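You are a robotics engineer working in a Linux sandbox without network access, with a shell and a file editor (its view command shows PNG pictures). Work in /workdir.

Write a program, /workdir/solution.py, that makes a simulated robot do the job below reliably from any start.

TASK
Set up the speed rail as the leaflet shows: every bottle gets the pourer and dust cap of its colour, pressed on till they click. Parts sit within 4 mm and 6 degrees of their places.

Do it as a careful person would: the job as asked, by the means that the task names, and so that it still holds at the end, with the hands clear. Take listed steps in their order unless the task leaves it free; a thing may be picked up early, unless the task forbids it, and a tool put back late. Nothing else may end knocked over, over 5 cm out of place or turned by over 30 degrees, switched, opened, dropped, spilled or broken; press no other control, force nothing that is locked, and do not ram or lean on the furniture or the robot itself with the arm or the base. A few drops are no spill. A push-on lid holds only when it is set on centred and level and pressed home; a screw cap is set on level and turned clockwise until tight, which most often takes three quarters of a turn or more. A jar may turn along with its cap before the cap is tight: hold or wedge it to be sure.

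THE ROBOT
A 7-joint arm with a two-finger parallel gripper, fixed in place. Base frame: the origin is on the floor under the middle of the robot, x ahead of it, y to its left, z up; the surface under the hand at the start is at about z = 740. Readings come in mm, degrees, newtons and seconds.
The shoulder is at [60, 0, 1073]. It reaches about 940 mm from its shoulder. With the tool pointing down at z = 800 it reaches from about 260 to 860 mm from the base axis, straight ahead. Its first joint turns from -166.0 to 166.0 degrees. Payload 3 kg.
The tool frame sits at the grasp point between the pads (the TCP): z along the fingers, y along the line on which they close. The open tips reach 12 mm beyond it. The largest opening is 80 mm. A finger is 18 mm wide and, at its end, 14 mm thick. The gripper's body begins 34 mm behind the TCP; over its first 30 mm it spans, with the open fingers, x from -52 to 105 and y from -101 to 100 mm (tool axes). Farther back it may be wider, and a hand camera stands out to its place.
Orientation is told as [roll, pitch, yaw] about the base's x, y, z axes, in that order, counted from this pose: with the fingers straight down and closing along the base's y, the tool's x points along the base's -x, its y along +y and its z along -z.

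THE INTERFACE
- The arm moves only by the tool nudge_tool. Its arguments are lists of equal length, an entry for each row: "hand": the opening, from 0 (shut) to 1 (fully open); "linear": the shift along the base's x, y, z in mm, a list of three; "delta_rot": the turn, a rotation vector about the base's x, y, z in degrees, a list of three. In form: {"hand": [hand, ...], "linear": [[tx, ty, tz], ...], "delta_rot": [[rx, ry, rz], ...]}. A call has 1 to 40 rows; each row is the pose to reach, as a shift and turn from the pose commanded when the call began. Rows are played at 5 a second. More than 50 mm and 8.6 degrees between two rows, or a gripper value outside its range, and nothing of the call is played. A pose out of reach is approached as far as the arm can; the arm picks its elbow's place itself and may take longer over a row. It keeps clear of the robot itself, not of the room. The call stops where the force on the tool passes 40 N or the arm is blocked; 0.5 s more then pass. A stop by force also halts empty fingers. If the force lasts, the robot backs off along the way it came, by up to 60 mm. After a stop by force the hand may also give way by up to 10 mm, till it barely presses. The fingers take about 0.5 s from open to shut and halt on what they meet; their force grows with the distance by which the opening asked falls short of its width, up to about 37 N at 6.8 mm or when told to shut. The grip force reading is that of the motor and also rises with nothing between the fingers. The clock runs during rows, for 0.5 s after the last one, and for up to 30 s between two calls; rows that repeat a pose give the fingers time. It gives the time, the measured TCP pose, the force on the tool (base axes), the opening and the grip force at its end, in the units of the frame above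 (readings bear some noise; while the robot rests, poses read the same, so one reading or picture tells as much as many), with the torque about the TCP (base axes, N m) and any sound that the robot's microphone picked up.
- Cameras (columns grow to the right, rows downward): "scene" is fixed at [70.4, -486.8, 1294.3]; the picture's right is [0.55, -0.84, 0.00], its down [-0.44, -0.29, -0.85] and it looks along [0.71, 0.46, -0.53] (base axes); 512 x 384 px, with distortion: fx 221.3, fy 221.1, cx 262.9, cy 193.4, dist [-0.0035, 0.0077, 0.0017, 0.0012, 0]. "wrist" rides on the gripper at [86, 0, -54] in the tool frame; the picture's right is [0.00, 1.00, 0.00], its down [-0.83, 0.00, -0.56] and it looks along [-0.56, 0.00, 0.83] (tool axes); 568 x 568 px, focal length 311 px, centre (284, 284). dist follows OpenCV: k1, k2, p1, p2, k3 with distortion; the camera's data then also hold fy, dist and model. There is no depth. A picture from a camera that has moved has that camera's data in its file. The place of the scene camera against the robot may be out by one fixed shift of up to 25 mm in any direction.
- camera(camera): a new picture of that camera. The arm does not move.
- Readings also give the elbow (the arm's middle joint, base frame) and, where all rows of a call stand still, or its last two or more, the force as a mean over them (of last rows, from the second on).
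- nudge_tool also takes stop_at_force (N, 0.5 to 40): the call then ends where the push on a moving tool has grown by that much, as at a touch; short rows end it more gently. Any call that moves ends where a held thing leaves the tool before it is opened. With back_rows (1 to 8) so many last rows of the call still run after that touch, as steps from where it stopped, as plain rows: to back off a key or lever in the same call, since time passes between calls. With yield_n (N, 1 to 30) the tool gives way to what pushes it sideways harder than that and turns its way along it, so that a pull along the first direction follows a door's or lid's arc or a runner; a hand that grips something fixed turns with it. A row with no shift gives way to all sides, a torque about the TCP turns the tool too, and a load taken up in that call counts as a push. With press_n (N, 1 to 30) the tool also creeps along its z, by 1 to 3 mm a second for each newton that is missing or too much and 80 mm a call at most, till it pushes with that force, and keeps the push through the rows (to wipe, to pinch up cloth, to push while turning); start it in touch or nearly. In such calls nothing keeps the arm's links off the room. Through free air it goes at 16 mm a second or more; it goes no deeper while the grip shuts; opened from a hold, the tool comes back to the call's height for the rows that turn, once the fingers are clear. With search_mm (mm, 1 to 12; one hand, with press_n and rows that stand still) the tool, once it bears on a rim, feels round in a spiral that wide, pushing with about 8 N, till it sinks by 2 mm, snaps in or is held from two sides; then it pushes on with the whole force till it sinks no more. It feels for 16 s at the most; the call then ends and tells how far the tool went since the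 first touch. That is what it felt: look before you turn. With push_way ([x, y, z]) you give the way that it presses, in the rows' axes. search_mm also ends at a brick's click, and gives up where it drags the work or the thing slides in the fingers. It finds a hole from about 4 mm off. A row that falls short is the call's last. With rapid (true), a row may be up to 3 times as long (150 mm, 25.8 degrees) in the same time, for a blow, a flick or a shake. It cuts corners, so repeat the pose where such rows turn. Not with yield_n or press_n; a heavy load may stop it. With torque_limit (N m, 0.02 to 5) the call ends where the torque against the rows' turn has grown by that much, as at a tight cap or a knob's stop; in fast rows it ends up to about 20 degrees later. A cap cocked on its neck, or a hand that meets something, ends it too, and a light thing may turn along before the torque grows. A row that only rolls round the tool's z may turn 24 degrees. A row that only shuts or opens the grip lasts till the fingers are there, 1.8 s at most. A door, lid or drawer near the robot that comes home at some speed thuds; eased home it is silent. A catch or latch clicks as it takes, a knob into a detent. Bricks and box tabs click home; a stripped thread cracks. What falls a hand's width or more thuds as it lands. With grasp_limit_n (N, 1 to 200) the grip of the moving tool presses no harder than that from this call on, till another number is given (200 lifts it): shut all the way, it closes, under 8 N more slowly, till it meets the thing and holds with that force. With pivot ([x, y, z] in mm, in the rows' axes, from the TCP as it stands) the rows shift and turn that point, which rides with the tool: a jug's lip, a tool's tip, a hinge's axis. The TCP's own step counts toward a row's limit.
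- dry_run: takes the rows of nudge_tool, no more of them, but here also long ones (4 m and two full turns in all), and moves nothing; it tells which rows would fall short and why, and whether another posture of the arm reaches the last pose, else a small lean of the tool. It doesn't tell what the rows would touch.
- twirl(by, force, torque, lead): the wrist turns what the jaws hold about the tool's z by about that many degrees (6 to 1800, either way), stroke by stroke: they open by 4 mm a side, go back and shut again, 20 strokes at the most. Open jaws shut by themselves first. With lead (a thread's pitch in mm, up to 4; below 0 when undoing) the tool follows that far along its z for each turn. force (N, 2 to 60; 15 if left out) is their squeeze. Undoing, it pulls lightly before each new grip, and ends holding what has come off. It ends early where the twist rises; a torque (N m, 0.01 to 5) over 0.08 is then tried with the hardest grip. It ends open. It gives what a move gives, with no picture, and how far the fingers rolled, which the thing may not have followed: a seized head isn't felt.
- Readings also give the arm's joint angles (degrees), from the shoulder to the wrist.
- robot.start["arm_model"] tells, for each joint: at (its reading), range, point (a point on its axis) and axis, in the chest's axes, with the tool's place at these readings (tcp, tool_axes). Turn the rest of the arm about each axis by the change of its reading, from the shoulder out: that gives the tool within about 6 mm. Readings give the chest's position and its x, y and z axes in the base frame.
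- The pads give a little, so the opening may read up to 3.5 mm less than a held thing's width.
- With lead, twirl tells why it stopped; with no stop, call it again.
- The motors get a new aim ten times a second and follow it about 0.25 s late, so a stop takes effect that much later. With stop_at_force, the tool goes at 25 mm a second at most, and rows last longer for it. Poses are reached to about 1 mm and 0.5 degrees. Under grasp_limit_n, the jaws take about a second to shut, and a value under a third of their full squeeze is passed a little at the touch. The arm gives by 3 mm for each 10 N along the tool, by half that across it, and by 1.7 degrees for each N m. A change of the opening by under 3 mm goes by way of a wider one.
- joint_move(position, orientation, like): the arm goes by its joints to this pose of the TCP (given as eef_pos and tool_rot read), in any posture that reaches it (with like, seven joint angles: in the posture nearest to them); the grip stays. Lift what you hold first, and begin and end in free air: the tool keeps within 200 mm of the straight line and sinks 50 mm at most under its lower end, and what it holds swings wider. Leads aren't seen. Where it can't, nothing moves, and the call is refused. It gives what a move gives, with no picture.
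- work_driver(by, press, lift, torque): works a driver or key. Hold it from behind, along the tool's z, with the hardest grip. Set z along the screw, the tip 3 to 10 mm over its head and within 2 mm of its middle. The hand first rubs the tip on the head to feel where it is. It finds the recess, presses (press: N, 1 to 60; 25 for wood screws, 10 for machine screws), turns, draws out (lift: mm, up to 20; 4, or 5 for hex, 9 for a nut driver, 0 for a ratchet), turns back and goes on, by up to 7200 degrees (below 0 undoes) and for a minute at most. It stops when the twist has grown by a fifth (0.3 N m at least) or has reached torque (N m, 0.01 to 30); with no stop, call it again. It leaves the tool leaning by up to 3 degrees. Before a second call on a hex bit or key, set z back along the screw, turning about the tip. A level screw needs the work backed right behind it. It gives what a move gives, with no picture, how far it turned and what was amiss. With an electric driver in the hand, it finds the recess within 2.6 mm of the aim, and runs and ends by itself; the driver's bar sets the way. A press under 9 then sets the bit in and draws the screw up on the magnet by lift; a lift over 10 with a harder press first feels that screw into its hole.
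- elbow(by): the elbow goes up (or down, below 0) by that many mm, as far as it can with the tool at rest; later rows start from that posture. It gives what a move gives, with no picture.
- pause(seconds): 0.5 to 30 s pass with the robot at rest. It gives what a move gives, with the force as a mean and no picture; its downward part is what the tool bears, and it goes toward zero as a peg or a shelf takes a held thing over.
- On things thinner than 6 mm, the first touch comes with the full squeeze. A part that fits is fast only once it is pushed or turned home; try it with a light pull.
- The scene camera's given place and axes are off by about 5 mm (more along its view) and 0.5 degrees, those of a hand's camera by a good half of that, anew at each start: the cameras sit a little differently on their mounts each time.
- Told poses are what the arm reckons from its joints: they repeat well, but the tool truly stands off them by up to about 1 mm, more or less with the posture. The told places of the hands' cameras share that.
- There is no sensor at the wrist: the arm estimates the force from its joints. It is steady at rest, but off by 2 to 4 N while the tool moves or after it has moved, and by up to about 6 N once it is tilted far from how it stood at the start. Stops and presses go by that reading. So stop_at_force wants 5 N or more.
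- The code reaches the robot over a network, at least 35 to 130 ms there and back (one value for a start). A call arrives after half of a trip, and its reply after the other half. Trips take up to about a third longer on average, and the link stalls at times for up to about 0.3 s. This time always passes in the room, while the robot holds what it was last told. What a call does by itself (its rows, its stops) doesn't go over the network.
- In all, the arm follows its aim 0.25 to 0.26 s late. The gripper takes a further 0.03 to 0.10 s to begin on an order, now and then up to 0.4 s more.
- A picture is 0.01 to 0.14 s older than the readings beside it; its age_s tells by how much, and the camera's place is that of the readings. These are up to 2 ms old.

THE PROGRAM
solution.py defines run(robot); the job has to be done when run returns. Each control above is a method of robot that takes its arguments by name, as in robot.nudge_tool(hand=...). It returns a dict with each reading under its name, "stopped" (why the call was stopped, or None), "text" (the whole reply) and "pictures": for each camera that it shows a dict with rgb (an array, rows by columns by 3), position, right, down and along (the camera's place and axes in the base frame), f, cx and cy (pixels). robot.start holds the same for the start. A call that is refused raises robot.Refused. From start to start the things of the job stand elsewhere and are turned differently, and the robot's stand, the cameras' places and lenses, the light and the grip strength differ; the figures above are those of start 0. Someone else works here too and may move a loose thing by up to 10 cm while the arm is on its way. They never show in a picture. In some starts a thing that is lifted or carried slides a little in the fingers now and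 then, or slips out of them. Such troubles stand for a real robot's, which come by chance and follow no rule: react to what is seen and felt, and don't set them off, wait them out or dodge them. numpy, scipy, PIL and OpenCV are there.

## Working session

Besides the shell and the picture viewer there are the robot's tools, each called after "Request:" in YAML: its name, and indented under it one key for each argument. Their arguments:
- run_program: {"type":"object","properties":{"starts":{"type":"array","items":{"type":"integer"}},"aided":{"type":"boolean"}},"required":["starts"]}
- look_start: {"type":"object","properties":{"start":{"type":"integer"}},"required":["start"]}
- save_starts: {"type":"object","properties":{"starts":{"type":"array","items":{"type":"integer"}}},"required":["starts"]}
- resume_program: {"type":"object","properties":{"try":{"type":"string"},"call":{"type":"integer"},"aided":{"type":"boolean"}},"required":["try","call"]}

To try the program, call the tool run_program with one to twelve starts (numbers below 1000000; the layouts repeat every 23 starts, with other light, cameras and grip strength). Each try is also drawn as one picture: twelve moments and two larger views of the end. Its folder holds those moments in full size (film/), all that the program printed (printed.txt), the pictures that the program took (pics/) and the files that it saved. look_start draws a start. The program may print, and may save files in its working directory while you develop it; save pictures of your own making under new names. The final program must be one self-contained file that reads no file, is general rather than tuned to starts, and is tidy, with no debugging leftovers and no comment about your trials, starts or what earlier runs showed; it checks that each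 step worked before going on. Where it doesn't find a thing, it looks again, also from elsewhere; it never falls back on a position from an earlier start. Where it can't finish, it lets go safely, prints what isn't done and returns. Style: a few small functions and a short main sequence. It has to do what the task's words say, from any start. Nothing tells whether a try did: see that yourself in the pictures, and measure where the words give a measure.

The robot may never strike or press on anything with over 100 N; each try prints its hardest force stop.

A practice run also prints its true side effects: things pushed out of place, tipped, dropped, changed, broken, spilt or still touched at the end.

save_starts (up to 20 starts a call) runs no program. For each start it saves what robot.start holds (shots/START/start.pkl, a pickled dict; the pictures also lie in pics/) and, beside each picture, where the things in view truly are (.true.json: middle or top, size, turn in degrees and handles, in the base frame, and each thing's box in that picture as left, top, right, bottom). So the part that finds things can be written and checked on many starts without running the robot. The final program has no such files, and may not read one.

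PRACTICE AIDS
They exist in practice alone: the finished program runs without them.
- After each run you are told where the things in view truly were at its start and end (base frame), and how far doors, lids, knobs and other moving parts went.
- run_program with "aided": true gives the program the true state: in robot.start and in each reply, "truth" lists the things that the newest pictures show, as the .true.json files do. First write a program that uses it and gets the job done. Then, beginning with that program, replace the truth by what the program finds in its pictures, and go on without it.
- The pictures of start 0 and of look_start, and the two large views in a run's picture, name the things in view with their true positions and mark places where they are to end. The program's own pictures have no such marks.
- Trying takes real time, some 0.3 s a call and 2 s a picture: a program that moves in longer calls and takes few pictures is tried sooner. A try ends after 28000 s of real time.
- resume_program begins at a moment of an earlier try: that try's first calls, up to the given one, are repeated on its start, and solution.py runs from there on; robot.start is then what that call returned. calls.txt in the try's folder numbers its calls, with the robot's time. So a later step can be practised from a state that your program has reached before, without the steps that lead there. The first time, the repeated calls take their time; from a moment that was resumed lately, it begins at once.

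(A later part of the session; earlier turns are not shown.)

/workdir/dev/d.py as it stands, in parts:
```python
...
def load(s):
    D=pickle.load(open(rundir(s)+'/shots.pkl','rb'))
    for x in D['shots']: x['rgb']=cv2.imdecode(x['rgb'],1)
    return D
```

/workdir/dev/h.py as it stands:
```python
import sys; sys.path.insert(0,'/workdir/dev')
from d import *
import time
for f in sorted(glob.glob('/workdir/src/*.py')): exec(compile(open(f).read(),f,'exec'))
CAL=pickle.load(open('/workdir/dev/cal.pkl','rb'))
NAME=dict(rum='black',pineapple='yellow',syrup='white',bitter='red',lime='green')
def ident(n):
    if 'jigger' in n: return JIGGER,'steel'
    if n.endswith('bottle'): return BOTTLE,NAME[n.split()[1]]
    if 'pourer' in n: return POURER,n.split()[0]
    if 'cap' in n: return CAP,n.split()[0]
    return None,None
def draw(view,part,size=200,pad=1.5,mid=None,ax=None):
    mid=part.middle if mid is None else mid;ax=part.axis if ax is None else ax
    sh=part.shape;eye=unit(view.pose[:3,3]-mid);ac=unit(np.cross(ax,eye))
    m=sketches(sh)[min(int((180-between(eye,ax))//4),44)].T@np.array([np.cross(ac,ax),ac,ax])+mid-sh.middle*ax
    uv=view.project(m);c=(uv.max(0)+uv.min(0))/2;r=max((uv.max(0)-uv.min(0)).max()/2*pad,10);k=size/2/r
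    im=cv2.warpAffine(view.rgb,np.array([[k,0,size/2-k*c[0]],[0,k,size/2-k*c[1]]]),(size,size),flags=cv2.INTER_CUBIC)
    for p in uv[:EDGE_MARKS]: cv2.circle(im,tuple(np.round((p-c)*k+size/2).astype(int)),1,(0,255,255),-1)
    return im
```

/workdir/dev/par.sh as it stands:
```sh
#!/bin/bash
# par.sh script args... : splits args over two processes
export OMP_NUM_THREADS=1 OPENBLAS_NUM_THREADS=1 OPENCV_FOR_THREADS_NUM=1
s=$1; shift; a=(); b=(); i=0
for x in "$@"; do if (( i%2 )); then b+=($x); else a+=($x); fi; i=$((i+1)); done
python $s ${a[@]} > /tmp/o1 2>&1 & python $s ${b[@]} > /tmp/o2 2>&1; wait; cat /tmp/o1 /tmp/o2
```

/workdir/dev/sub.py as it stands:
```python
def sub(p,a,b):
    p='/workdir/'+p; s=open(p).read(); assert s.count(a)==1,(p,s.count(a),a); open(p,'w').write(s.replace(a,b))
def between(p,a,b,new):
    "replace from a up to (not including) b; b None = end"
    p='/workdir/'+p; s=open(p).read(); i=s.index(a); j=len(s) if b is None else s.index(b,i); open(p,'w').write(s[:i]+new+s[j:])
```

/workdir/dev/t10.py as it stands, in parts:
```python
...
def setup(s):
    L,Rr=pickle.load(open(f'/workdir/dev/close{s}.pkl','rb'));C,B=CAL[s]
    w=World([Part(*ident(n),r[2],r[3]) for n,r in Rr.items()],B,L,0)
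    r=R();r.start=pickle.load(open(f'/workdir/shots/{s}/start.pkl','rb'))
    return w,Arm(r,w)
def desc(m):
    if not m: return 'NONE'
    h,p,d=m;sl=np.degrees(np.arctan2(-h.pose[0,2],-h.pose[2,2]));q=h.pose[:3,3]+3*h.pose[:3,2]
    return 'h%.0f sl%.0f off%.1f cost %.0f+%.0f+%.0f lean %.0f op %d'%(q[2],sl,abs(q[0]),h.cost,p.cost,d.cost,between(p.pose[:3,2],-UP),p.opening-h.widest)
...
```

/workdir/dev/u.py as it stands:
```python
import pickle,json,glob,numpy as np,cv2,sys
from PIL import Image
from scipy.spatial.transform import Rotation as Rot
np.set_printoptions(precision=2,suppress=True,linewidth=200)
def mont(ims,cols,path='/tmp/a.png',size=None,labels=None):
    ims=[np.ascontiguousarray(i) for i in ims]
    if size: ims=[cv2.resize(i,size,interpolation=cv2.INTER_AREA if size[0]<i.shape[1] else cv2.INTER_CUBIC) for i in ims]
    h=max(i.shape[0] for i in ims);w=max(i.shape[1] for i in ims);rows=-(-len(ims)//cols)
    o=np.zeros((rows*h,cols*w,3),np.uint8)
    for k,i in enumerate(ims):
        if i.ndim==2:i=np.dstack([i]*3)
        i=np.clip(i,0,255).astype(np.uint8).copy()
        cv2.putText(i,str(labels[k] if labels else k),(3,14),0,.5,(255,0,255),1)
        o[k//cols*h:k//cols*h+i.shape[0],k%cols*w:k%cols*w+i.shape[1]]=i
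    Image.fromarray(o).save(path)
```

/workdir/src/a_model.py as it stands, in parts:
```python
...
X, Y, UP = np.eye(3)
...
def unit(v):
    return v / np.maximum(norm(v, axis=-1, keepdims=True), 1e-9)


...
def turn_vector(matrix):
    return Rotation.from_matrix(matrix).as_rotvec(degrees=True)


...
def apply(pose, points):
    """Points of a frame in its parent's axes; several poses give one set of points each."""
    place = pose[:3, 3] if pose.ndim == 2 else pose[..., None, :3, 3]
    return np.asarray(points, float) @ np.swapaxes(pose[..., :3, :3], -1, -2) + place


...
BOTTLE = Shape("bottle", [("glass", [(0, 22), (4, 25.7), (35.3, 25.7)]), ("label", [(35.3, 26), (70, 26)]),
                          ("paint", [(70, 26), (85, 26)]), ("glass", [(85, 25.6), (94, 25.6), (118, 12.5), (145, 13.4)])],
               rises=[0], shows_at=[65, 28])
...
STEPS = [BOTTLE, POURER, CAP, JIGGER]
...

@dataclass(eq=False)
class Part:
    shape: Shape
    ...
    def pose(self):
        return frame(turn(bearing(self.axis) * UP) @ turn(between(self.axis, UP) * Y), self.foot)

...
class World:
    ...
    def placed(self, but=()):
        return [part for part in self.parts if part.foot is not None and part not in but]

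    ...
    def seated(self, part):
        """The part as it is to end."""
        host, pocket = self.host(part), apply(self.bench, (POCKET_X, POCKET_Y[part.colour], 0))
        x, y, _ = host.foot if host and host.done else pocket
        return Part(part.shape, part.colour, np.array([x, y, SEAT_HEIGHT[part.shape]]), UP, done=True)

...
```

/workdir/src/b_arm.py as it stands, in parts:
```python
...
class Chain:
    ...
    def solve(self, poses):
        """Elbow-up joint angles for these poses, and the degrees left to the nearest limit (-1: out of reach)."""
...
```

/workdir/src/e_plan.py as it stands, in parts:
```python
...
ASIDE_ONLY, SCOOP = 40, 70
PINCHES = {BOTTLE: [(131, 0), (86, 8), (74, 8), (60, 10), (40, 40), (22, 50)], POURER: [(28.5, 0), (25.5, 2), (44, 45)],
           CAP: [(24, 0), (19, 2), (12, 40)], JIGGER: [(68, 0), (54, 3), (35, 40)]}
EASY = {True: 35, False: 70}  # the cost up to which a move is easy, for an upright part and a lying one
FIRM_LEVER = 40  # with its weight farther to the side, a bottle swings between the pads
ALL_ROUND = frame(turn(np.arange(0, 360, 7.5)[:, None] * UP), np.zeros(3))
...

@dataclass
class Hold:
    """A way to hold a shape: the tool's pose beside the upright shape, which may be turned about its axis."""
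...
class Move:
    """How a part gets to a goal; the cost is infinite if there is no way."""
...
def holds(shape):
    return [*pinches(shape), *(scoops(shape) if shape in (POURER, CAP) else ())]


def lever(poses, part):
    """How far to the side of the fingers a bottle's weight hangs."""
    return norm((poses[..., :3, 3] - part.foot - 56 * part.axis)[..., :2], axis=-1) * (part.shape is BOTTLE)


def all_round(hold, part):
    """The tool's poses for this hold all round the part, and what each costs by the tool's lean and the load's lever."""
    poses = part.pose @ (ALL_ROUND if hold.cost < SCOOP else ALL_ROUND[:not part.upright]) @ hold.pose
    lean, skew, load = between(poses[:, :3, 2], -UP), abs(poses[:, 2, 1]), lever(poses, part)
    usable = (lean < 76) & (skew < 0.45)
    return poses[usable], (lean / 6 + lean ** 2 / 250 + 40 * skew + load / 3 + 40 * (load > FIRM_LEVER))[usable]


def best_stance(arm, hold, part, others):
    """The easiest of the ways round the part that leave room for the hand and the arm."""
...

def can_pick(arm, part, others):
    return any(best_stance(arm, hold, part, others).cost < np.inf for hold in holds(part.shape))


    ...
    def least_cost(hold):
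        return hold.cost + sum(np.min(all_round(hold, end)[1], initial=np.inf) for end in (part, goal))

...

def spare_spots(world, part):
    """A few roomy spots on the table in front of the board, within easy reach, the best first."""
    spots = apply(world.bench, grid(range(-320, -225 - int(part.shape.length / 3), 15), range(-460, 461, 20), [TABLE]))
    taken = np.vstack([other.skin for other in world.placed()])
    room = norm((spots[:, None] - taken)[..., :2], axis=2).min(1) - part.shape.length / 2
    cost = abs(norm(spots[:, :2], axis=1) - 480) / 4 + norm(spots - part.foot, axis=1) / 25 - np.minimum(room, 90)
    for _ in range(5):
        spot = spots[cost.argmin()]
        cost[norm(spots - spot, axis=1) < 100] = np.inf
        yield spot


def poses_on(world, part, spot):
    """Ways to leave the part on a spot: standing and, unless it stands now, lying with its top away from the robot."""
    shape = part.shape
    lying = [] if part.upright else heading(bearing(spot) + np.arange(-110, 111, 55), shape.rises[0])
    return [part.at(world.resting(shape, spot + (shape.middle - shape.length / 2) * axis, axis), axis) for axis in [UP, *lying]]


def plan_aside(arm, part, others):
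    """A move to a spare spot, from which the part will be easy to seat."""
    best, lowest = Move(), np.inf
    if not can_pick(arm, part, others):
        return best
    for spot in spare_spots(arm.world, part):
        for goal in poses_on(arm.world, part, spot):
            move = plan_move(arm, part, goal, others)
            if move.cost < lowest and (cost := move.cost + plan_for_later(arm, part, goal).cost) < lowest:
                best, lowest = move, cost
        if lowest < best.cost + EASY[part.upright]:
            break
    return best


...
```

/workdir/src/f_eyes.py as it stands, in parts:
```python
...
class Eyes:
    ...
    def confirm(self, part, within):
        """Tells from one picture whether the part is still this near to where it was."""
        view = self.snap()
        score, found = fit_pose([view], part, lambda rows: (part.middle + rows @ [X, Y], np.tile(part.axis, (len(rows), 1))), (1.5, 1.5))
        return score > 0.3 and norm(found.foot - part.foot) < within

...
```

```bash
cd /workdir; grep -n "yellow bottle" runs/015_start8/log.txt | cut -c1-220 | head -30; tail -3 runs/015_start8/log.txt
```

```text
27: 206   293   45  measure = yellow bottle True 0.64 [ 29.3 416.8 766. ] tilt 90.0 ERR [-1.2  1.2  0. ] truetilt 90 yaw -2.0
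234: 938  1638  584  END ['yellow bottle', 'yellow pourer', 'yellow dust cap']
 934  1632  584   check_seat = steel jigger True 0.56 [   5.1 -180.   758. ] tilt 0.0 ERR [-0.9 -0.1  0.5] truetilt 0 yaw 89.0
 938  1638  584  > joint_move {}   None F [-2.0, 0.5, -0.2] w 80.0 at [489.5, -12.1, 1149.6] 
 938  1638  584  END ['yellow bottle', 'yellow pourer', 'yellow dust cap']
```

View /workdir/runs/015_start8/film.png

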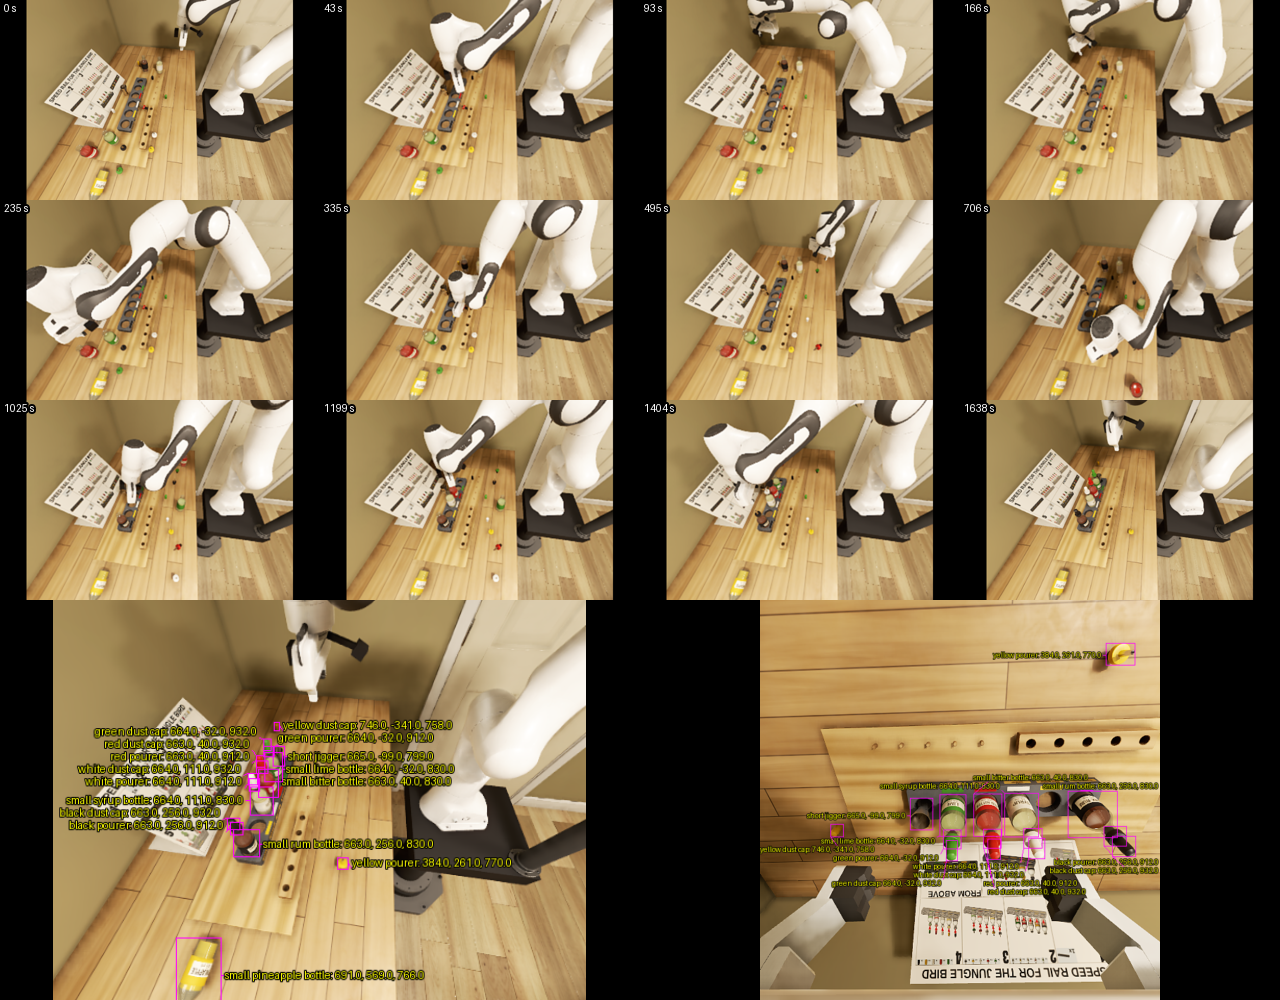

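```bash
cd /workdir; grep -n "carry_out\|NO PLAN\|EXC" runs/015_start8/log.txt | cut -c1-200 | head -50; ls -la --time-style=full-iso runs/015_start8 | head -20
```

```text
30: 224   317   55  carry_out red pourer -> [-339.8  240.2  746.5] tilt 69.0 h28 sl-70 off0.0 cost 0+5+4 lean 1 op 46
37: 248   360   58  carry_out white dust cap -> [-245.  100.  740.] tilt 0.0 h24 sl-0 off0.0 cost 0+3+3 lean 0 op 34
44: 272   395  117  carry_out green pourer -> [-275. -360.  740.] tilt 0.0 h28 sl-0 off0.0 cost 0+2+2 lean 1 op 46
51: 297   464  179  carry_out red bottle -> [-320.  440.  740.] tilt 0.0 h131 sl-20 off0.0 cost 0+8+7 lean 20 op 43
58: 321   532  239  carry_out black pourer -> [-260. -220.  740.] tilt 0.0 h28 sl-10 off0.0 cost 0+9+7 lean 10 op 46
65: 345   602  297  carry_out green bottle -> [-320.    0.  740.] tilt 0.0 h131 sl20 off0.0 cost 0+9+12 lean 20 op 43
72: 369   668  364  carry_out yellow pourer -> [-275.  180.  740.] tilt 0.0 h28 sl-0 off0.0 cost 0+5+3 lean 0 op 46
79: 393   735  435  carry_out white pourer -> [-320. -460.  740.] tilt 0.0 h28 sl-0 off0.0 cost 0+4+2 lean 0 op 46
84: 403   778  435    EXC carry Trouble('the white pourer slipped from the fingers')
90: 445   824  503  carry_out red bottle -> [-320. -460.  740.] tilt 0.0 h131 sl-0 off0.0 cost 0+0+2 lean 0 op 43
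97: 470   894  565  carry_out white pourer -> [-320.  400.  740.] tilt 0.0 h28 sl-0 off0.0 cost 0+5+1 lean 0 op 46
104: 494   957  567  carry_out black bottle -> SEAT h131 sl-0 off0.0 cost 0+0+0 lean 0 op 43
120: 558  1055  569  carry_out white bottle -> SEAT h131 sl-0 off0.0 cost 0+1+0 lean 0 op 43
136: 622  1153  571  carry_out red bottle -> SEAT h131 sl-0 off0.0 cost 0+2+2 lean 0 op 43
148: 667  1220  573  carry_out green bottle -> SEAT h131 sl20 off0.0 cost 0+12+6 lean 20 op 43
160: 711  1286  574  carry_out red pourer -> SEAT h28 sl-30 off0.0 cost 0+19+13 lean 40 op 46
169: 738  1325  576  carry_out black pourer -> SEAT h28 sl-0 off0.0 cost 0+5+1 lean 0 op 46
177: 762  1359  576  carry_out white pourer -> SEAT h28 sl-0 off0.0 cost 0+1+2 lean 0 op 46
186: 789  1404  577  carry_out green pourer -> SEAT h28 sl-0 off0.0 cost 0+2+3 lean 0 op 46
194: 813  1441  578  carry_out black dust cap -> SEAT h24 sl-0 off0.0 cost 0+1+0 lean 0 op 34
202: 837  1477  579  carry_out white dust cap -> SEAT h24 sl-0 off0.0 cost 0+5+0 lean 0 op 34
210: 861  1510  580  carry_out red dust cap -> SEAT h24 sl-0 off0.0 cost 0+2+1 lean 1 op 34
218: 885  1551  581  carry_out green dust cap -> SEAT h24 sl-0 off0.0 cost 0+4+1 lean 0 op 34
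226: 909  1585  583  carry_out steel jigger -> SEAT h68 sl-10 off0.0 cost 0+23+7 lean 10 op 56
total 104556
drwxr-xr-x  4 agent agent      4096 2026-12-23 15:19:51.966406308 +0000 .
drwxr-xr-x 48 agent agent      4096 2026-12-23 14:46:09.354320997 +0000 ..
-rw-r--r--  1 agent agent     20156 1970-01-01 00:00:00.000000000 +0000 calls.txt
drwxr-xr-x  2 agent agent      4096 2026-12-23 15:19:51.886406304 +0000 film
-rw-r--r--  1 agent agent   1444371 1970-01-01 00:00:00.000000000 +0000 film.png
-rw-r--r--  1 agent agent     21679 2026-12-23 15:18:33.644700790 +0000 log.txt
drwxr-xr-x  2 agent agent     20480 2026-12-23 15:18:28.933616931 +0000 pics
-rw-r--r--  1 agent agent       114 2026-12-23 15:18:33.644700790 +0000 printed.txt
-rw-r--r--  1 agent agent 105454827 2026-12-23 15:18:33.686403006 +0000 shots.pkl
-rw-r--r--  1 agent agent     75604 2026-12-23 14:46:09.358320998 +0000 solution.py
```

```bash
cd /workdir; cat dev/t11.py; cat dev/t10.py | head -40
```

```text
from t10 import *
def show(w,m,why,t0):
    p=m.part;loc=lambda p:'%s%s'%(apply(inv(w.bench),p.foot).round()[:2],'' if p.upright else ' L%.0f'%wrap(bearing(p.axis)-bearing(w.bench[:3,0])))
    if m.cost>20: print('  ',why,p,loc(p),'->','SEAT' if m.goal.done else loc(m.goal),desc((m.hold,m.pick,m.drop)),'%.0fs'%(time.time()-t0),flush=True)
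    p.foot,p.axis,p.done=m.goal.foot,m.goal.axis,m.goal.done;p.moves+=1
for s in map(int,sys.argv[1:]):
    w,arm=setup(s);T0=time.time();print(s)
    for p in w.parts:
        t0=time.time()
        if p.shape is not BOTTLE and will_be_hemmed_in(arm,p):
            for _ in range(5):
                if p.moves: break
                m=plan_clearing(arm,p)
                if not m: print('   CANNOT STAGE',p);break
                show(w,m,'stage',t0);t0=time.time()
    for sh in STEPS:
        for p in sorted([p for p in w.parts if p.shape is sh],key=lambda p:p.upright):
            for _ in range(8):
                if p.done: break
                t0=time.time();m=plan_seating(arm,p)
                if not m: print('   CANNOT',p);break
                show(w,m,'seat',t0)
    print('   moves',sum(p.moves for p in w.parts),'%.0fs'%(time.time()-T0))
from h import *
class R: pass
def setup(s):
    L,Rr=pickle.load(open(f'/workdir/dev/close{s}.pkl','rb'));C,B=CAL[s]
    w=World([Part(*ident(n),r[2],r[3]) for n,r in Rr.items()],B,L,0)
    r=R();r.start=pickle.load(open(f'/workdir/shots/{s}/start.pkl','rb'))
    return w,Arm(r,w)
def desc(m):
    if not m: return 'NONE'
    h,p,d=m;sl=np.degrees(np.arctan2(-h.pose[0,2],-h.pose[2,2]));q=h.pose[:3,3]+3*h.pose[:3,2]
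    return 'h%.0f sl%.0f off%.1f cost %.0f+%.0f+%.0f lean %.0f op %d'%(q[2],sl,abs(q[0]),h.cost,p.cost,d.cost,between(p.pose[:3,2],-UP),p.opening-h.widest)
if __name__=='__main__':
  for s in map(int,sys.argv[1:]):
    w,arm=setup(s);order=[BOTTLE,POURER,CAP,JIGGER]
    for p in w.parts:
        t0=time.time()
        fut=[w.seated(o) if order.index(o.shape)<=order.index(p.shape) else o for o in w.parts if o is not p]
        m=plan_move(arm,p,w.seated(p),fut,True)
        if not m or sum(x.cost for x in m)>25:
            print(s,p,apply(inv(w.bench),p.foot).round()[:2],'lying %.0f'%wrap(bearing(p.axis)-bearing(w.bench[:3,0])) if p.axis[2]<.9 else '','| later',desc(m),'| now',desc(plan_move(arm,p,w.seated(p),w.placed([p]),True)),'%.0fs'%(time.time()-t0),flush=True)
```

```bash
cd /workdir/dev; rm -rf ../runs/014_* ; cat > /tmp/t.py <<'E'
import sys; sys.path.insert(0,'/workdir/dev')
from t10 import *
w,arm=setup(8)
p=next(p for p in w.parts if str(p)=='yellow bottle');print(p.foot,p.axis)
others=w.placed([p])
for h in holds(BOTTLE):
    st=best_stance(arm,h,p,others)
    if st.cost<np.inf:
        print(desc((h,st,st)),st.pose[:3,2].round(2),'skew %.2f'%st.pose[2,1],arm.chain.solve(st.pose[None])[0].round(),lever(st.pose,p).round())
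print(len(holds(BOTTLE)))
t0=time.time();m=plan_aside(arm,p,others);print(m.cost,time.time()-t0)
for s in spare_spots(w,p): print(s.round())
E
python /tmp/t.py
```

```text
[685.56 497.1  766.  ] [0.05 1.   0.  ]
h86 sl-100 off3.0 cost 12+53+53 lean 25 op 8 [ 0.38  0.16 -0.91] skew -0.38 [[ 44.  77.  -0.  45. -15.  36. -35.]] 30.0
h86 sl-100 off5.5 cost 16+44+44 lean 25 op 16 [ 0.38  0.16 -0.91] skew -0.38 [[ 44.  76.  -0.  46. -15.  36. -35.]] 30.0
h74 sl-120 off5.5 cost 16+34+34 lean 30 op 16 [ 0.02  0.5  -0.87] skew 0.00 [[ 39.  77.   1.  44.  32.  43. -69.]] 16.0
h74 sl-110 off5.5 cost 16+25+25 lean 21 op 16 [ 0.14  0.34 -0.93] skew -0.13 [[ 41.  76.   0.  45.  14.  41. -57.]] 17.0
h74 sl-100 off0.0 cost 8+37+37 lean 18 op 16 [ 0.26  0.16 -0.95] skew -0.26 [[ 43.  79.  -0.  40.  -5.  43. -43.]] 17.0
h74 sl-100 off3.0 cost 12+33+33 lean 18 op 16 [ 0.26  0.16 -0.95] skew -0.26 [[ 43.  78.  -0.  42.  -5.  43. -43.]] 18.0
h74 sl-100 off5.5 cost 16+31+31 lean 18 op 16 [ 0.26  0.16 -0.95] skew -0.26 [[ 43.  77.  -0.  43.  -5.  43. -43.]] 18.0
h60 sl-120 off5.5 cost 18+27+27 lean 30 op 16 [ 0.02  0.5  -0.87] skew 0.00 [[ 38.  73.   1.  51.  34.  41. -72.]] 2.0
h60 sl-110 off0.0 cost 10+20+20 lean 21 op 16 [ 0.14  0.34 -0.93] skew -0.13 [[ 40.  73.   0.  52.  15.  37. -59.]] 3.0
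h60 sl-110 off3.0 cost 14+18+18 lean 21 op 16 [ 0.14  0.34 -0.93] skew -0.13 [[ 40.  72.   0.  52.  15.  37. -59.]] 3.0
h60 sl-110 off5.5 cost 18+18+18 lean 21 op 16 [ 0.14  0.34 -0.93] skew -0.13 [[ 40.  72.   0.  53.  15.  37. -59.]] 3.0
h60 sl-100 off0.0 cost 10+26+26 lean 18 op 16 [ 0.26  0.16 -0.95] skew -0.26 [[ 42.  74.  -0.  50.  -5.  39. -43.]] 4.0
h60 sl-100 off3.0 cost 14+23+23 lean 18 op 16 [ 0.26  0.16 -0.95] skew -0.26 [[ 42.  73.  -0.  51.  -5.  39. -43.]] 4.0
h60 sl-100 off5.5 cost 18+22+22 lean 18 op 16 [ 0.26  0.16 -0.95] skew -0.26 [[ 42.  72.  -0.  52.  -5.  39. -43.]] 4.0
h60 sl-90 off0.0 cost 10+55+55 lean 23 op 8 [ 0.38 -0.02 -0.92] skew -0.38 [[ 44.  77.  -0.  43. -22.  46. -30.]] 4.0
h60 sl-90 off3.0 cost 14+40+40 lean 23 op 16 [ 0.38 -0.02 -0.92] skew -0.38 [[ 44.  76.  -0.  44. -22.  46. -30.]] 5.0
h60 sl-90 off5.5 cost 18+34+34 lean 23 op 16 [ 0.38 -0.02 -0.92] skew -0.38 [[ 44.  75.  -0.  45. -22.  46. -29.]] 5.0
h40 sl-110 off0.0 cost 40+22+22 lean 20 op 16 [ 0.02  0.34 -0.94] skew 0.00 [[ 38.  73.   0.  50.  21.  46. -62.]] 17.0
h40 sl-110 off3.0 cost 44+22+22 lean 20 op 16 [ 0.02  0.34 -0.94] skew 0.00 [[ 38.  72.   0.  50.  21.  46. -62.]] 17.0
h40 sl-110 off5.5 cost 48+21+21 lean 20 op 16 [ 0.02  0.34 -0.94] skew 0.00 [[ 38.  72.   0.  51.  21.  46. -62.]] 17.0
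h40 sl-100 off0.0 cost 40+23+23 lean 12 op 16 [ 0.14  0.17 -0.98] skew -0.13 [[ 40.  73.   0.  49.   3.  46. -50.]] 17.0
h40 sl-100 off3.0 cost 44+21+21 lean 12 op 16 [ 0.14  0.17 -0.98] skew -0.13 [[ 40.  72.   0.  50.   3.  45. -50.]] 17.0
h40 sl-100 off5.5 cost 48+21+21 lean 12 op 16 [ 0.14  0.17 -0.98] skew -0.13 [[ 40.  72.   0.  51.   3.  45. -50.]] 17.0
h40 sl-90 off0.0 cost 40+32+32 lean 15 op 16 [ 0.26 -0.01 -0.97] skew -0.26 [[ 42.  75.  -0.  45. -13.  50. -37.]] 16.0
h40 sl-90 off3.0 cost 44+29+29 lean 15 op 16 [ 0.26 -0.01 -0.97] skew -0.26 [[ 42.  74.  -0.  46. -13.  50. -37.]] 16.0
h40 sl-90 off5.5 cost 48+28+28 lean 15 op 16 [ 0.26 -0.01 -0.97] skew -0.26 [[ 42.  74.  -0.  46. -14.  50. -37.]] 16.0
h22 sl-100 off0.0 cost 50+45+45 lean 10 op 16 [ 0.01  0.17 -0.98] skew 0.00 [[ 38.  74.   0.  45.   9.  55. -54.]] 35.0
h22 sl-100 off3.0 cost 54+36+36 lean 10 op 16 [ 0.01  0.17 -0.98] skew 0.00 [[ 38.  74.   0.  45.   9.  55. -54.]] 35.0
h22 sl-100 off5.5 cost 58+31+31 lean 10 op 16 [ 0.01  0.17 -0.98] skew 0.00 [[ 38.  74.   0.  46.   9.  55. -54.]] 35.0
h22 sl-90 off0.0 cost 50+38+38 lean 8 op 16 [ 0.13 -0.01 -0.99] skew -0.13 [[ 41.  76.  -0.  41.  -6.  57. -44.]] 34.0
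h22 sl-90 off3.0 cost 54+36+36 lean 8 op 16 [ 0.13 -0.01 -0.99] skew -0.13 [[ 41.  75.  -0.  42.  -6.  57. -44.]] 34.0
h22 sl-90 off5.5 cost 58+35+35 lean 8 op 16 [ 0.13 -0.01 -0.99] skew -0.13 [[ 41.  75.  -0.  43.  -6.  57. -44.]] 34.0
h22 sl-80 off3.0 cost 54+56+56 lean 25 op 8 [ 0.37 -0.19 -0.91] skew -0.38 [[ 44.  73.  -0.  48. -28.  54. -26.]] 34.0
h22 sl-80 off5.5 cost 58+47+47 lean 25 op 16 [ 0.37 -0.19 -0.91] skew -0.38 [[ 44.  73.  -0.  49. -28.  54. -26.]] 34.0
221
inf 53.44044780731201
[ 354. -319.  740.]
[338. 481. 740.]
[354. 161. 740.]
[338. 341. 740.]
[ 369. -159.  740.]
```

```bash
cd /workdir/runs; for d in 013_* 008_*; do echo $d $(stat -c %y $d/solution.py | cut -c12-19) $(stat -c %y $d/printed.txt | cut -c12-19) $(wc -l < $d/calls.txt) $(ls $d/pics | wc -l); done; df -h /workdir | tail -1; du -sh /workdir/runs
```

```text
013_start1 13:47:09 14:11:23 1028 538
013_start2 13:45:59 14:17:12 990 500
013_start3 13:46:11 14:08:58 926 464
013_start4 13:46:07 14:10:20 1087 546
013_start5 13:46:51 14:11:21 1031 532
013_start6 13:46:03 14:06:17 854 416
008_start13 11:40:35 11:40:35 228 152
008_start14 11:40:53 11:40:53 258 152
008_start15 11:40:33 11:40:34 223 152
008_start16 11:40:21 11:40:21 223 152
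008_start17 11:40:34 11:40:34 244 152
008_start18 11:40:54 11:40:54 255 152
008_start19 11:40:21 11:40:21 258 152
008_start20 11:40:21 11:40:21 224 152
008_start21 11:40:21 11:40:22 223 152
008_start22 11:40:33 11:40:34 263 152
/dev/vda        252G  5.5G   76G   7% /
4.1G	/workdir/runs
```

```bash
cd /workdir/dev; cat > /tmp/e.py <<'E'
import sys; sys.path.insert(0,'/workdir/dev')
from sub import *
sub('src/e_plan.py','''@dataclass
class Hold:''','''@dataclass(eq=False)
class Hold:''')
between('src/e_plan.py','def can_pick','def spare_spots','''class Site:
    """A part in some pose among other parts, and the best stance that each hold has there."""

    def __init__(self, arm, part, others):
        self.part, self.stance = part, cache(lambda hold: best_stance(arm, hold, part, others))
        self.least_cost = cache(lambda hold: np.min(all_round(hold, part)[1], initial=np.inf))

    @property
    def in_reach(self):
        return any(self.stance(hold).cost < np.inf for hold in holds(self.part.shape))


def plan_move(start, end):
    """The easiest way to pick a part up at one site and to let go of it at another."""
    best, part, goal = Move(), start.part, end.part
    usable = [hold for hold in holds(part.shape) if hold.cost < ASIDE_ONLY or not goal.done]
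    for least, hold in sorted(((hold.cost + start.least_cost(hold) + end.least_cost(hold), hold) for hold in usable), key=first):
        if least >= best.cost - 5:
            break
        pick = start.stance(hold)
        if hold.cost + pick.cost >= best.cost or (goal.done and lever(pick.pose, part) > FIRM_LEVER):
            continue
        if (cost := hold.cost + pick.cost + end.stance(hold).cost) < best.cost:
            best = Move(cost, part, goal, hold, pick, end.stance(hold))
    return best


def others_by_then(world, part):
    """The other parts as they will be when the turn of this one comes."""
    before = [] if part.shape is BOTTLE else STEPS[:STEPS.index(part.shape) + 1]
    return [world.seated(other) if other.shape in before else other for other in world.placed([part])]


def plan_direct(arm, part, others):
    return plan_move(Site(arm, part, others), Site(arm, arm.world.seated(part), others))


''')
between('src/e_plan.py','def plan_aside',None,'''def plan_aside(arm, part):
    """A move to a spare spot, from which the part will be easy to seat, at once or after it has been stood up."""
    world, best, lowest = arm.world, Move(), np.inf
    now, then = world.placed([part]), others_by_then(world, part)
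    start, seat = Site(arm, part, now), Site(arm, world.seated(part), then)
    for spot in spare_spots(world, part) if start.in_reach else ():
        standing, *lying = (Site(arm, goal, then) for goal in poses_on(world, part, spot))
        from_standing = plan_move(standing, seat).cost
        for site in (standing, *lying):
            move = plan_move(start, Site(arm, site.part, now))
            if move.cost + from_standing >= lowest:
                continue
            onward = min(plan_move(site, seat).cost, plan_move(site, standing).cost + EXTRA_MOVE + from_standing)
            if move.cost + onward < lowest:
                best, lowest = move, move.cost + onward
        if lowest < best.cost + EASY[part.upright] + EXTRA_MOVE:
            break
    return best


def plan_clearing(arm, part, waiting=()):
    """A move that sets the part aside or, if it is hemmed in, a neighbour that is in its way."""
    def free_without(*gone):
        return Site(arm, part, world.placed([part, *gone])).in_reach

    world, waiting = arm.world, (*waiting, part)
    loose = sorted((other for other in world.placed(waiting) if not other.done), key=lambda other: norm(other.middle - part.middle))
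    near = [other for other in loose[:4] if norm(other.middle - part.middle) < 240]
    move = plan_aside(arm, part)
    if move or len(waiting) > 2 or free_without() or not free_without(*near):
        return move
    for other in [other for other in near if free_without(other)] + near:
        move = move or plan_clearing(arm, other, waiting)
    return move


def plan_seating(arm, part):
    """The next move toward seating the part: straight to its seat if that is easy, else by way of a spare spot."""
    direct = plan_direct(arm, part, arm.world.placed([part]))
    if direct.cost < EASY[part.upright] + 25 * part.moves:
        return direct
    detour = plan_aside(arm, part) if direct else plan_clearing(arm, part)
    return detour if detour.cost + EXTRA_MOVE < direct.cost else direct


def will_be_hemmed_in(arm, part):
    """Whether the bottles in the rail will make it much harder to get at the part."""
    later = plan_direct(arm, part, others_by_then(arm.world, part)).cost
    return later > EASY[part.upright] and later >= plan_direct(arm, part, []).cost + 15
''')
sub('src/e_plan.py','FIRM_LEVER = 40 ','EXTRA_MOVE = 20  # the cost of one more move as such\nFIRM_LEVER = 40 ')
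E
python /tmp/e.py; time timeout 560 ./par.sh t11.py 8 13 22 5 2 19 | cut -c1-150
```

```text
8
   seat yellow bottle [ 27. 416.] L87 -> [-359. -351.] L-42 h60 sl-100 off0.0 cost 10+26+9 lean 18 op 16 6s
   seat yellow bottle [-359. -351.] L-42 -> SEAT h86 sl-60 off0.0 cost 8+19+35 lean 30 op 16 0s
   seat red pourer [-286.   88.] L24 -> SEAT h28 sl-40 off0.0 cost 0+12+18 lean 29 op 16 0s
   seat steel jigger [ 83. -65.] -> SEAT h68 sl-10 off0.0 cost 0+22+8 lean 10 op 15 0s
   moves 19 18s
22
   stage black dust cap [ 135. -272.] -> [-305. -200.] h24 sl-20 off0.0 cost 0+26+10 lean 19 op 16 2s
   CANNOT green bottle
   seat red pourer [103. 110.] -> SEAT h28 sl20 off0.0 cost 0+20+7 lean 20 op 16 0s
   seat steel jigger [  95. -145.] -> SEAT h68 sl10 off0.0 cost 0+13+7 lean 10 op 15 0s
   moves 17 8s
2
   stage red dust cap [-168. -258.] L178 -> [-253. -124.] L-63 h24 sl90 off5.5 cost 8+7+12 lean 3 op 16 6s
   seat black bottle [ 116. -393.] L-87 -> [-336.  -11.] L77 h60 sl-100 off0.0 cost 10+13+10 lean 10 op 16 6s
   seat black bottle [-336.  -11.] L77 -> SEAT h74 sl60 off0.0 cost 8+29+29 lean 30 op 16 1s
   seat white bottle [ 153. -281.] L2 -> [-271.    6.] L132 h40 sl-110 off5.5 cost 48+60+19 lean 29 op 8 4s
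   seat white bottle [-271.    6.] L132 -> SEAT h74 sl60 off0.0 cost 8+29+29 lean 30 op 16 1s
   seat green pourer [ 23. 256.] -> SEAT h28 sl10 off0.0 cost 0+16+4 lean 10 op 16 0s
   seat red dust cap [-253. -124.] L-63 -> SEAT h24 sl-50 off5.5 cost 8+25+27 lean 40 op 16 1s
   seat steel jigger [ 102. -123.] -> SEAT h68 sl10 off0.0 cost 0+14+8 lean 10 op 15 0s
   moves 21 24s
13
   stage red dust cap [ 148. -315.] L10 -> [-262.  -76.] L-14 h18 sl-80 off9.7 cost 106+63+25 lean 45 op 7 5s
   CANNOT black bottle
   seat yellow bottle [-191.  286.] L180 -> SEAT h86 sl-60 off0.0 cost 8+33+36 lean 31 op 16 4s
   seat red bottle [ 97. 412.] L84 -> [-371.  309.] L45 h60 sl-100 off0.0 cost 10+31+9 lean 17 op 16 6s
   seat red bottle [-371.  309.] L45 -> SEAT h74 sl60 off0.0 cost 8+28+29 lean 30 op 16 1s
   seat red dust cap [-262.  -76.] L-14 -> SEAT h24 sl-50 off5.5 cost 8+32+26 lean 40 op 16 0s
   moves 20 49s
5
   stage red pourer [145. 319.] -> [-320.  260.] h28 sl-20 off0.0 cost 0+15+9 lean 20 op 16 12s
   stage yellow pourer [171. 258.] -> [-305. -400.] h44 sl50 off5.5 cost 53+56+19 lean 50 op 16 2s
   stage red dust cap [ 125. -141.] L0 -> [-256.  -27.] L-49 h24 sl-60 off5.5 cost 8+14+19 lean 10 op 16 5s
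   seat black bottle [  33. -401.] L-86 -> SEAT h74 sl70 off0.0 cost 8+26+48 lean 22 op 16 6s
   seat green bottle [ 78. 395.] L90 -> [-363.  498.] L-53 h22 sl120 off3.0 cost 54+39+23 lean 30 op 16 6s
   seat green bottle [-363.  498.] L-53 -> SEAT h74 sl60 off0.0 cost 8+25+29 lean 30 op 16 0s
   seat red dust cap [-256.  -27.] L-49 -> SEAT h24 sl-50 off5.5 cost 8+25+27 lean 40 op 16 1s
   moves 21 36s
19
   CANNOT STAGE steel jigger
   stage black pourer [-164.   38.] L177 -> [-306. -212.] L-88 h23 sl-97 off3.7 cost 93+32+16 lean 10 op 15 7s
   seat black bottle [ -27. -415.] L-91 -> SEAT h74 sl70 off3.0 cost 12+45+40 lean 25 op 16 4s
   seat black pourer [-306. -212.] L-88 -> SEAT h28 sl-40 off0.0 cost 0+14+17 lean 29 op 16 0s
   seat steel jigger [ 140. -273.] L-0 -> [-278. -221.] L85 h35 sl120 off5.5 cost 48+77+12 lean 33 op 7 4s
   seat steel jigger [-278. -221.] L85 -> SEAT h68 sl-50 off0.0 cost 0+20+23 lean 39 op 15 1s
   moves 21 25s
real	1m51.005s
user	2m38.114s
sys	0m0.550s
```

```bash
cd /workdir/dev
cat > /tmp/t.py <<'E'
import sys; sys.path.insert(0,'/workdir/dev')
from t10 import *
for s,n in ((22,'green bottle'),(13,'black bottle')):
    w,arm=setup(s)
    p=next(p for p in w.parts if str(p)==n);print(s,p.foot,p.axis,apply(inv(w.bench),p.foot),'leaflet',(inv(w.bench)@w.leaflet)[:3,3])
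    for o in w.placed([p]):
        if norm(o.middle-p.middle)<260: print('   ',o,o.foot.round(),o.upright)
    for others in (w.placed([p]),[]):
        site=Site(arm,p,others);L=[(h.cost+site.stance(h).cost,h) for h in holds(BOTTLE) if site.stance(h).cost<np.inf];print(len(L))
        for c,h in sorted(L,key=first)[:5]:
            st=site.stance(h);print(desc((h,st,st)),st.pose[:3,2].round(2),'skew %.2f'%st.pose[2,1],arm.chain.solve(st.pose[None])[0].round(),lever(st.pose,p).round())
E
python /tmp/t.py; python - <<'E'
import cv2,numpy as np,glob
ims=[cv2.resize(cv2.imread(glob.glob(f'/workdir/shots/{s}/pics/*scene.png')[0]),None,fx=1.3,fy=1.3) for s in (22,13)]
cv2.imwrite('/tmp/a.png',np.hstack(ims))
E
```

```text
22 [812.96 125.23 769.82] [ 1.   -0.02 -0.05] [153.04 244.09 769.82] leaflet [147.07  -5.8  740.  ]
    red bottle [740. 256. 750.] True
    red pourer [763.  -8. 750.] True
0
0
13 [ 802.54 -391.36  766.03] [ 1.   -0.   -0.02] [ 142.63 -371.49  766.03] leaflet [148.48  52.15 740.  ]
    white bottle [ 660. -300.  750.] True
    steel jigger [ 732. -323.  750.] True
    yellow dust cap [ 686. -429.  740.] True
    white pourer [ 772. -186.  750.] True
    red dust cap [ 807. -334.  747.] False
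0
13
h22 sl-120 off5.5 cost 58+34+34 lean 29 op 16 [ 0.48 -0.   -0.88] skew 0.00 [[-29.  76.   1.  47.  24.  33. -46.]] 35.0
h22 sl-120 off3.0 cost 54+39+39 lean 29 op 16 [ 0.48 -0.   -0.88] skew 0.00 [[-29.  77.   1.  47.  24.  33. -46.]] 35.0
h40 sl-120 off5.5 cost 48+45+45 lean 30 op 16 [ 0.48 -0.11 -0.87] skew -0.13 [[-27.  82.   0.  39.  13.  31. -39.]] 17.0
h22 sl-110 off3.0 cost 54+39+39 lean 24 op 16 [ 0.32 -0.24 -0.91] skew -0.26 [[-27.  77.  -0.  46.  -7.  34. -24.]] 35.0
h22 sl-110 off0.0 cost 50+43+43 lean 24 op 16 [ 0.32 -0.24 -0.91] skew -0.26 [[-27.  78.  -0.  45.  -7.  34. -24.]] 35.0
```

View /tmp/a.png

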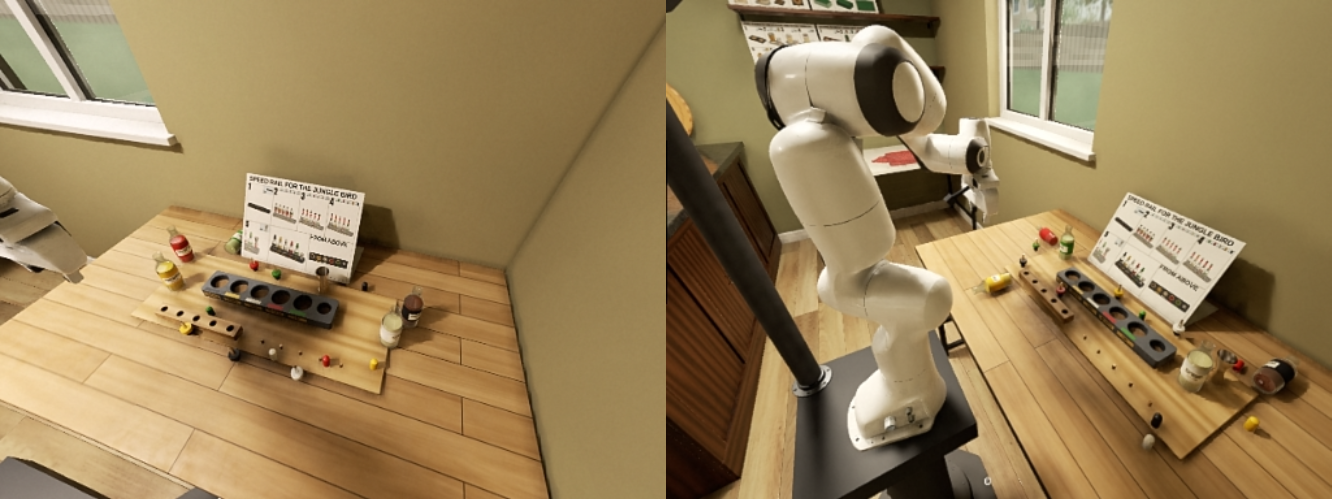

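```bash
cd /workdir/dev; cat d.py | head -30; cat > /tmp/t.py <<'E'
import sys; sys.path.insert(0,'/workdir/dev')
from t10 import *
from u import mont
import json
for f in glob.glob('/workdir/shots/22/pics/*scene*.true.json'):
    T=json.load(open(f))
    for t in (T if isinstance(T,list) else T.get('things',T)):
        if 'lime' in str(t) or 'leaf' in str(t): print(t)
d=pickle.load(open('/workdir/runs/008_start22/shots.pkl','rb'))
ims=[cv2.imdecode(x['rgb'],1) for x in d['shots'] if 'lime' in x['tag']]
cv2.imwrite('/tmp/a.png',np.hstack(ims[:3])[...,::-1])
E
python /tmp/t.py
```

```text
import sys; sys.path.insert(0,'/workdir/dev')
from u import *
import os
def rundir(s): return sorted(glob.glob(f'/workdir/runs/00[678]_start{s}'))[-1]
def load(s):
    D=pickle.load(open(rundir(s)+'/shots.pkl','rb'))
    for x in D['shots']: x['rgb']=cv2.imdecode(x['rgb'],1)
    return D
{'name': 'small lime bottle', 'centre': [885.0, 124.0, 765.0], 'size': [51.0, 51.0, 145.0], 'yaw': -93.0, 'tilt': 91, 'foot_top_z': [730.0, 801.0], 'box': [172, 176, 187, 196]}
```

View /tmp/a.png

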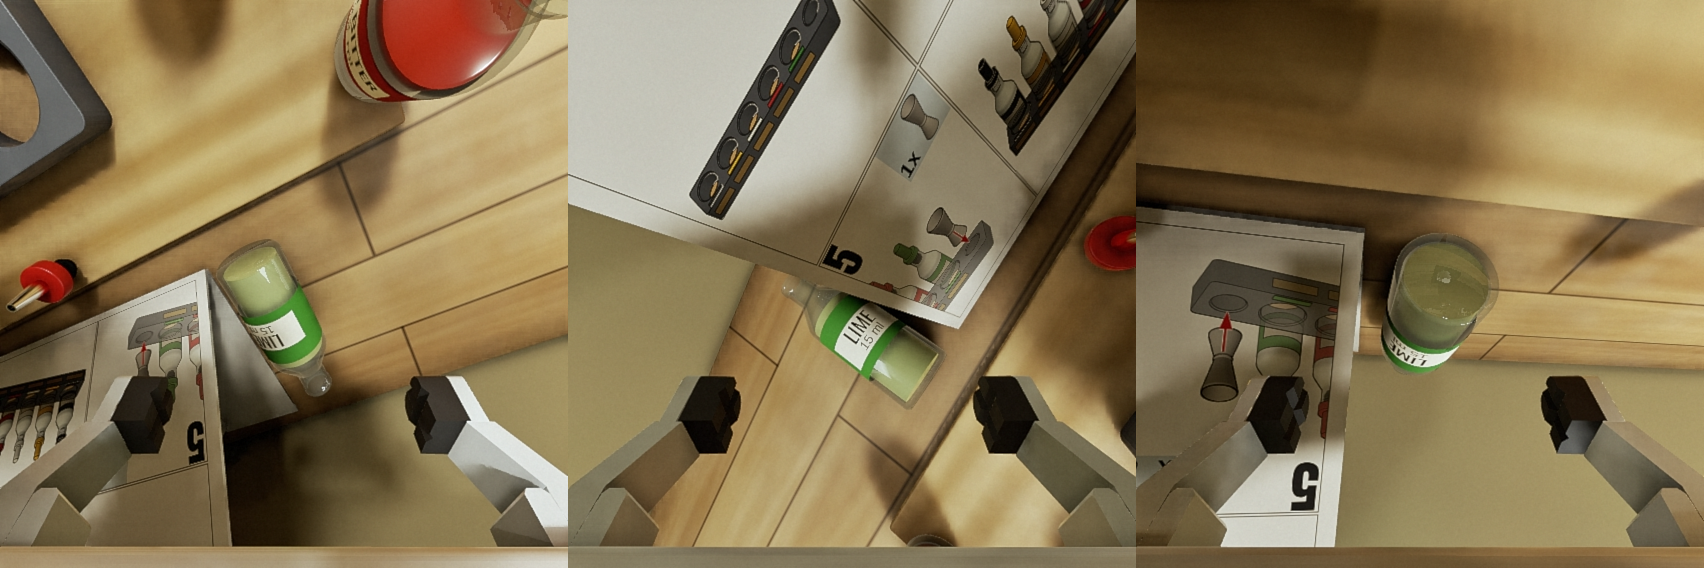

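```bash
cd /workdir/dev; cat > /tmp/t.py <<'E'
import sys; sys.path.insert(0,'/workdir/dev')
from t10 import *
PINCHES[BOTTLE]=[(22,50),(16,55),(12,55),(9,60)]
w,arm=setup(22)
p=next(p for p in w.parts if str(p)=='green bottle')
print(turn_vector((inv(w.bench)@w.leaflet)[:3,:3]))
for flat in (0,1):
    if flat: p.foot=p.foot*(1,1,0)+766*UP;p.axis=unit(p.axis*(1,1,0))
    site=Site(arm,p,[]);L=[(h.cost+site.stance(h).cost,h) for h in holds(BOTTLE) if site.stance(h).cost<np.inf];print(len(L))
    for c,h in sorted(L,key=first)[:8]:
        st=site.stance(h);print(desc((h,st,st)),st.pose[:3,2].round(2),'skew %.2f'%st.pose[2,1],arm.chain.solve(st.pose[None])[0].round(),lever(st.pose,p).round(),round(h.width,1))
E
python /tmp/t.py
```

```text
[ 0.51 30.   -1.9 ]
59
h9 sl-100 off3.0 cost 64+78+78 lean 17 op 16 [ 0.12 -0.26 -0.96] skew -0.26 [[ 12.  63.  -0.  66. -21.  50.  25.]] 47.0 51.4
h9 sl-100 off0.0 cost 60+83+83 lean 17 op 16 [ 0.12 -0.26 -0.96] skew -0.26 [[ 12.  63.  -0.  66. -21.  50.  25.]] 47.0 51.4
h9 sl-100 off5.5 cost 68+75+75 lean 10 op 16 [ 0.13 -0.13 -0.98] skew -0.13 [[ 11.  61.  -0.  69. -12.  45.  19.]] 47.0 51.4
h12 sl-100 off3.0 cost 60+85+85 lean 24 op 16 [ 0.12 -0.38 -0.92] skew -0.38 [[ 14.  66.  -0.  60. -28.  56.  29.]] 44.0 51.4
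h12 sl-100 off0.0 cost 55+90+90 lean 24 op 16 [ 0.12 -0.38 -0.92] skew -0.38 [[ 14.  66.  -0.  60. -28.  56.  29.]] 44.0 51.4
h12 sl-100 off5.5 cost 63+83+83 lean 17 op 16 [ 0.12 -0.26 -0.96] skew -0.26 [[ 12.  63.  -0.  64. -21.  51.  25.]] 44.0 51.4
h9 sl-110 off3.0 cost 64+81+81 lean 23 op 16 [ 0.3  -0.25 -0.92] skew -0.26 [[ 12.  58.  -1.  77. -31.  35.  34.]] 48.0 51.4
h9 sl-90 off5.5 cost 68+78+78 lean 8 op 16 [-0.05 -0.13 -0.99] skew -0.13 [[11. 69. -0. 50. -7. 65. 15.]] 47.0 51.4
44
h9 sl-100 off3.0 cost 64+82+82 lean 18 op 16 [ 0.17 -0.26 -0.95] skew -0.26 [[ 12.  62.  -0.  69. -23.  46.  28.]] 48.0 51.4
h9 sl-100 off5.5 cost 68+78+78 lean 18 op 16 [ 0.17 -0.26 -0.95] skew -0.26 [[ 12.  61.  -0.  69. -23.  46.  28.]] 48.0 51.4
h12 sl-100 off5.5 cost 63+85+85 lean 25 op 16 [ 0.17 -0.38 -0.91] skew -0.38 [[ 14.  64.  -1.  64. -31.  52.  32.]] 45.0 51.4
h9 sl-90 off3.0 cost 64+84+84 lean 15 op 16 [-0.01 -0.26 -0.97] skew -0.26 [[ 13.  70.  -0.  51. -16.  64.  21.]] 47.0 51.4
h9 sl-90 off5.5 cost 68+80+80 lean 15 op 16 [-0.01 -0.26 -0.97] skew -0.26 [[ 13.  69.  -0.  51. -16.  64.  21.]] 47.0 51.4
h9 sl-110 off5.5 cost 68+83+83 lean 25 op 16 [ 0.34 -0.25 -0.91] skew -0.26 [[ 12.  58.  -1.  79. -35.  31.  38.]] 48.0 51.4
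h12 sl-110 off5.5 cost 63+88+88 lean 30 op 16 [ 0.33 -0.37 -0.87] skew -0.38 [[ 13.  59.  -1.  74. -43.  39.  42.]] 45.0 51.4
h9 sl100 off3.0 cost 64+87+87 lean 18 op 16 [ 0.17 -0.26 -0.95] skew 0.26 [[  12.   62.   -0.   69.  -23.   46. -152.]] 48.0 51.4
```

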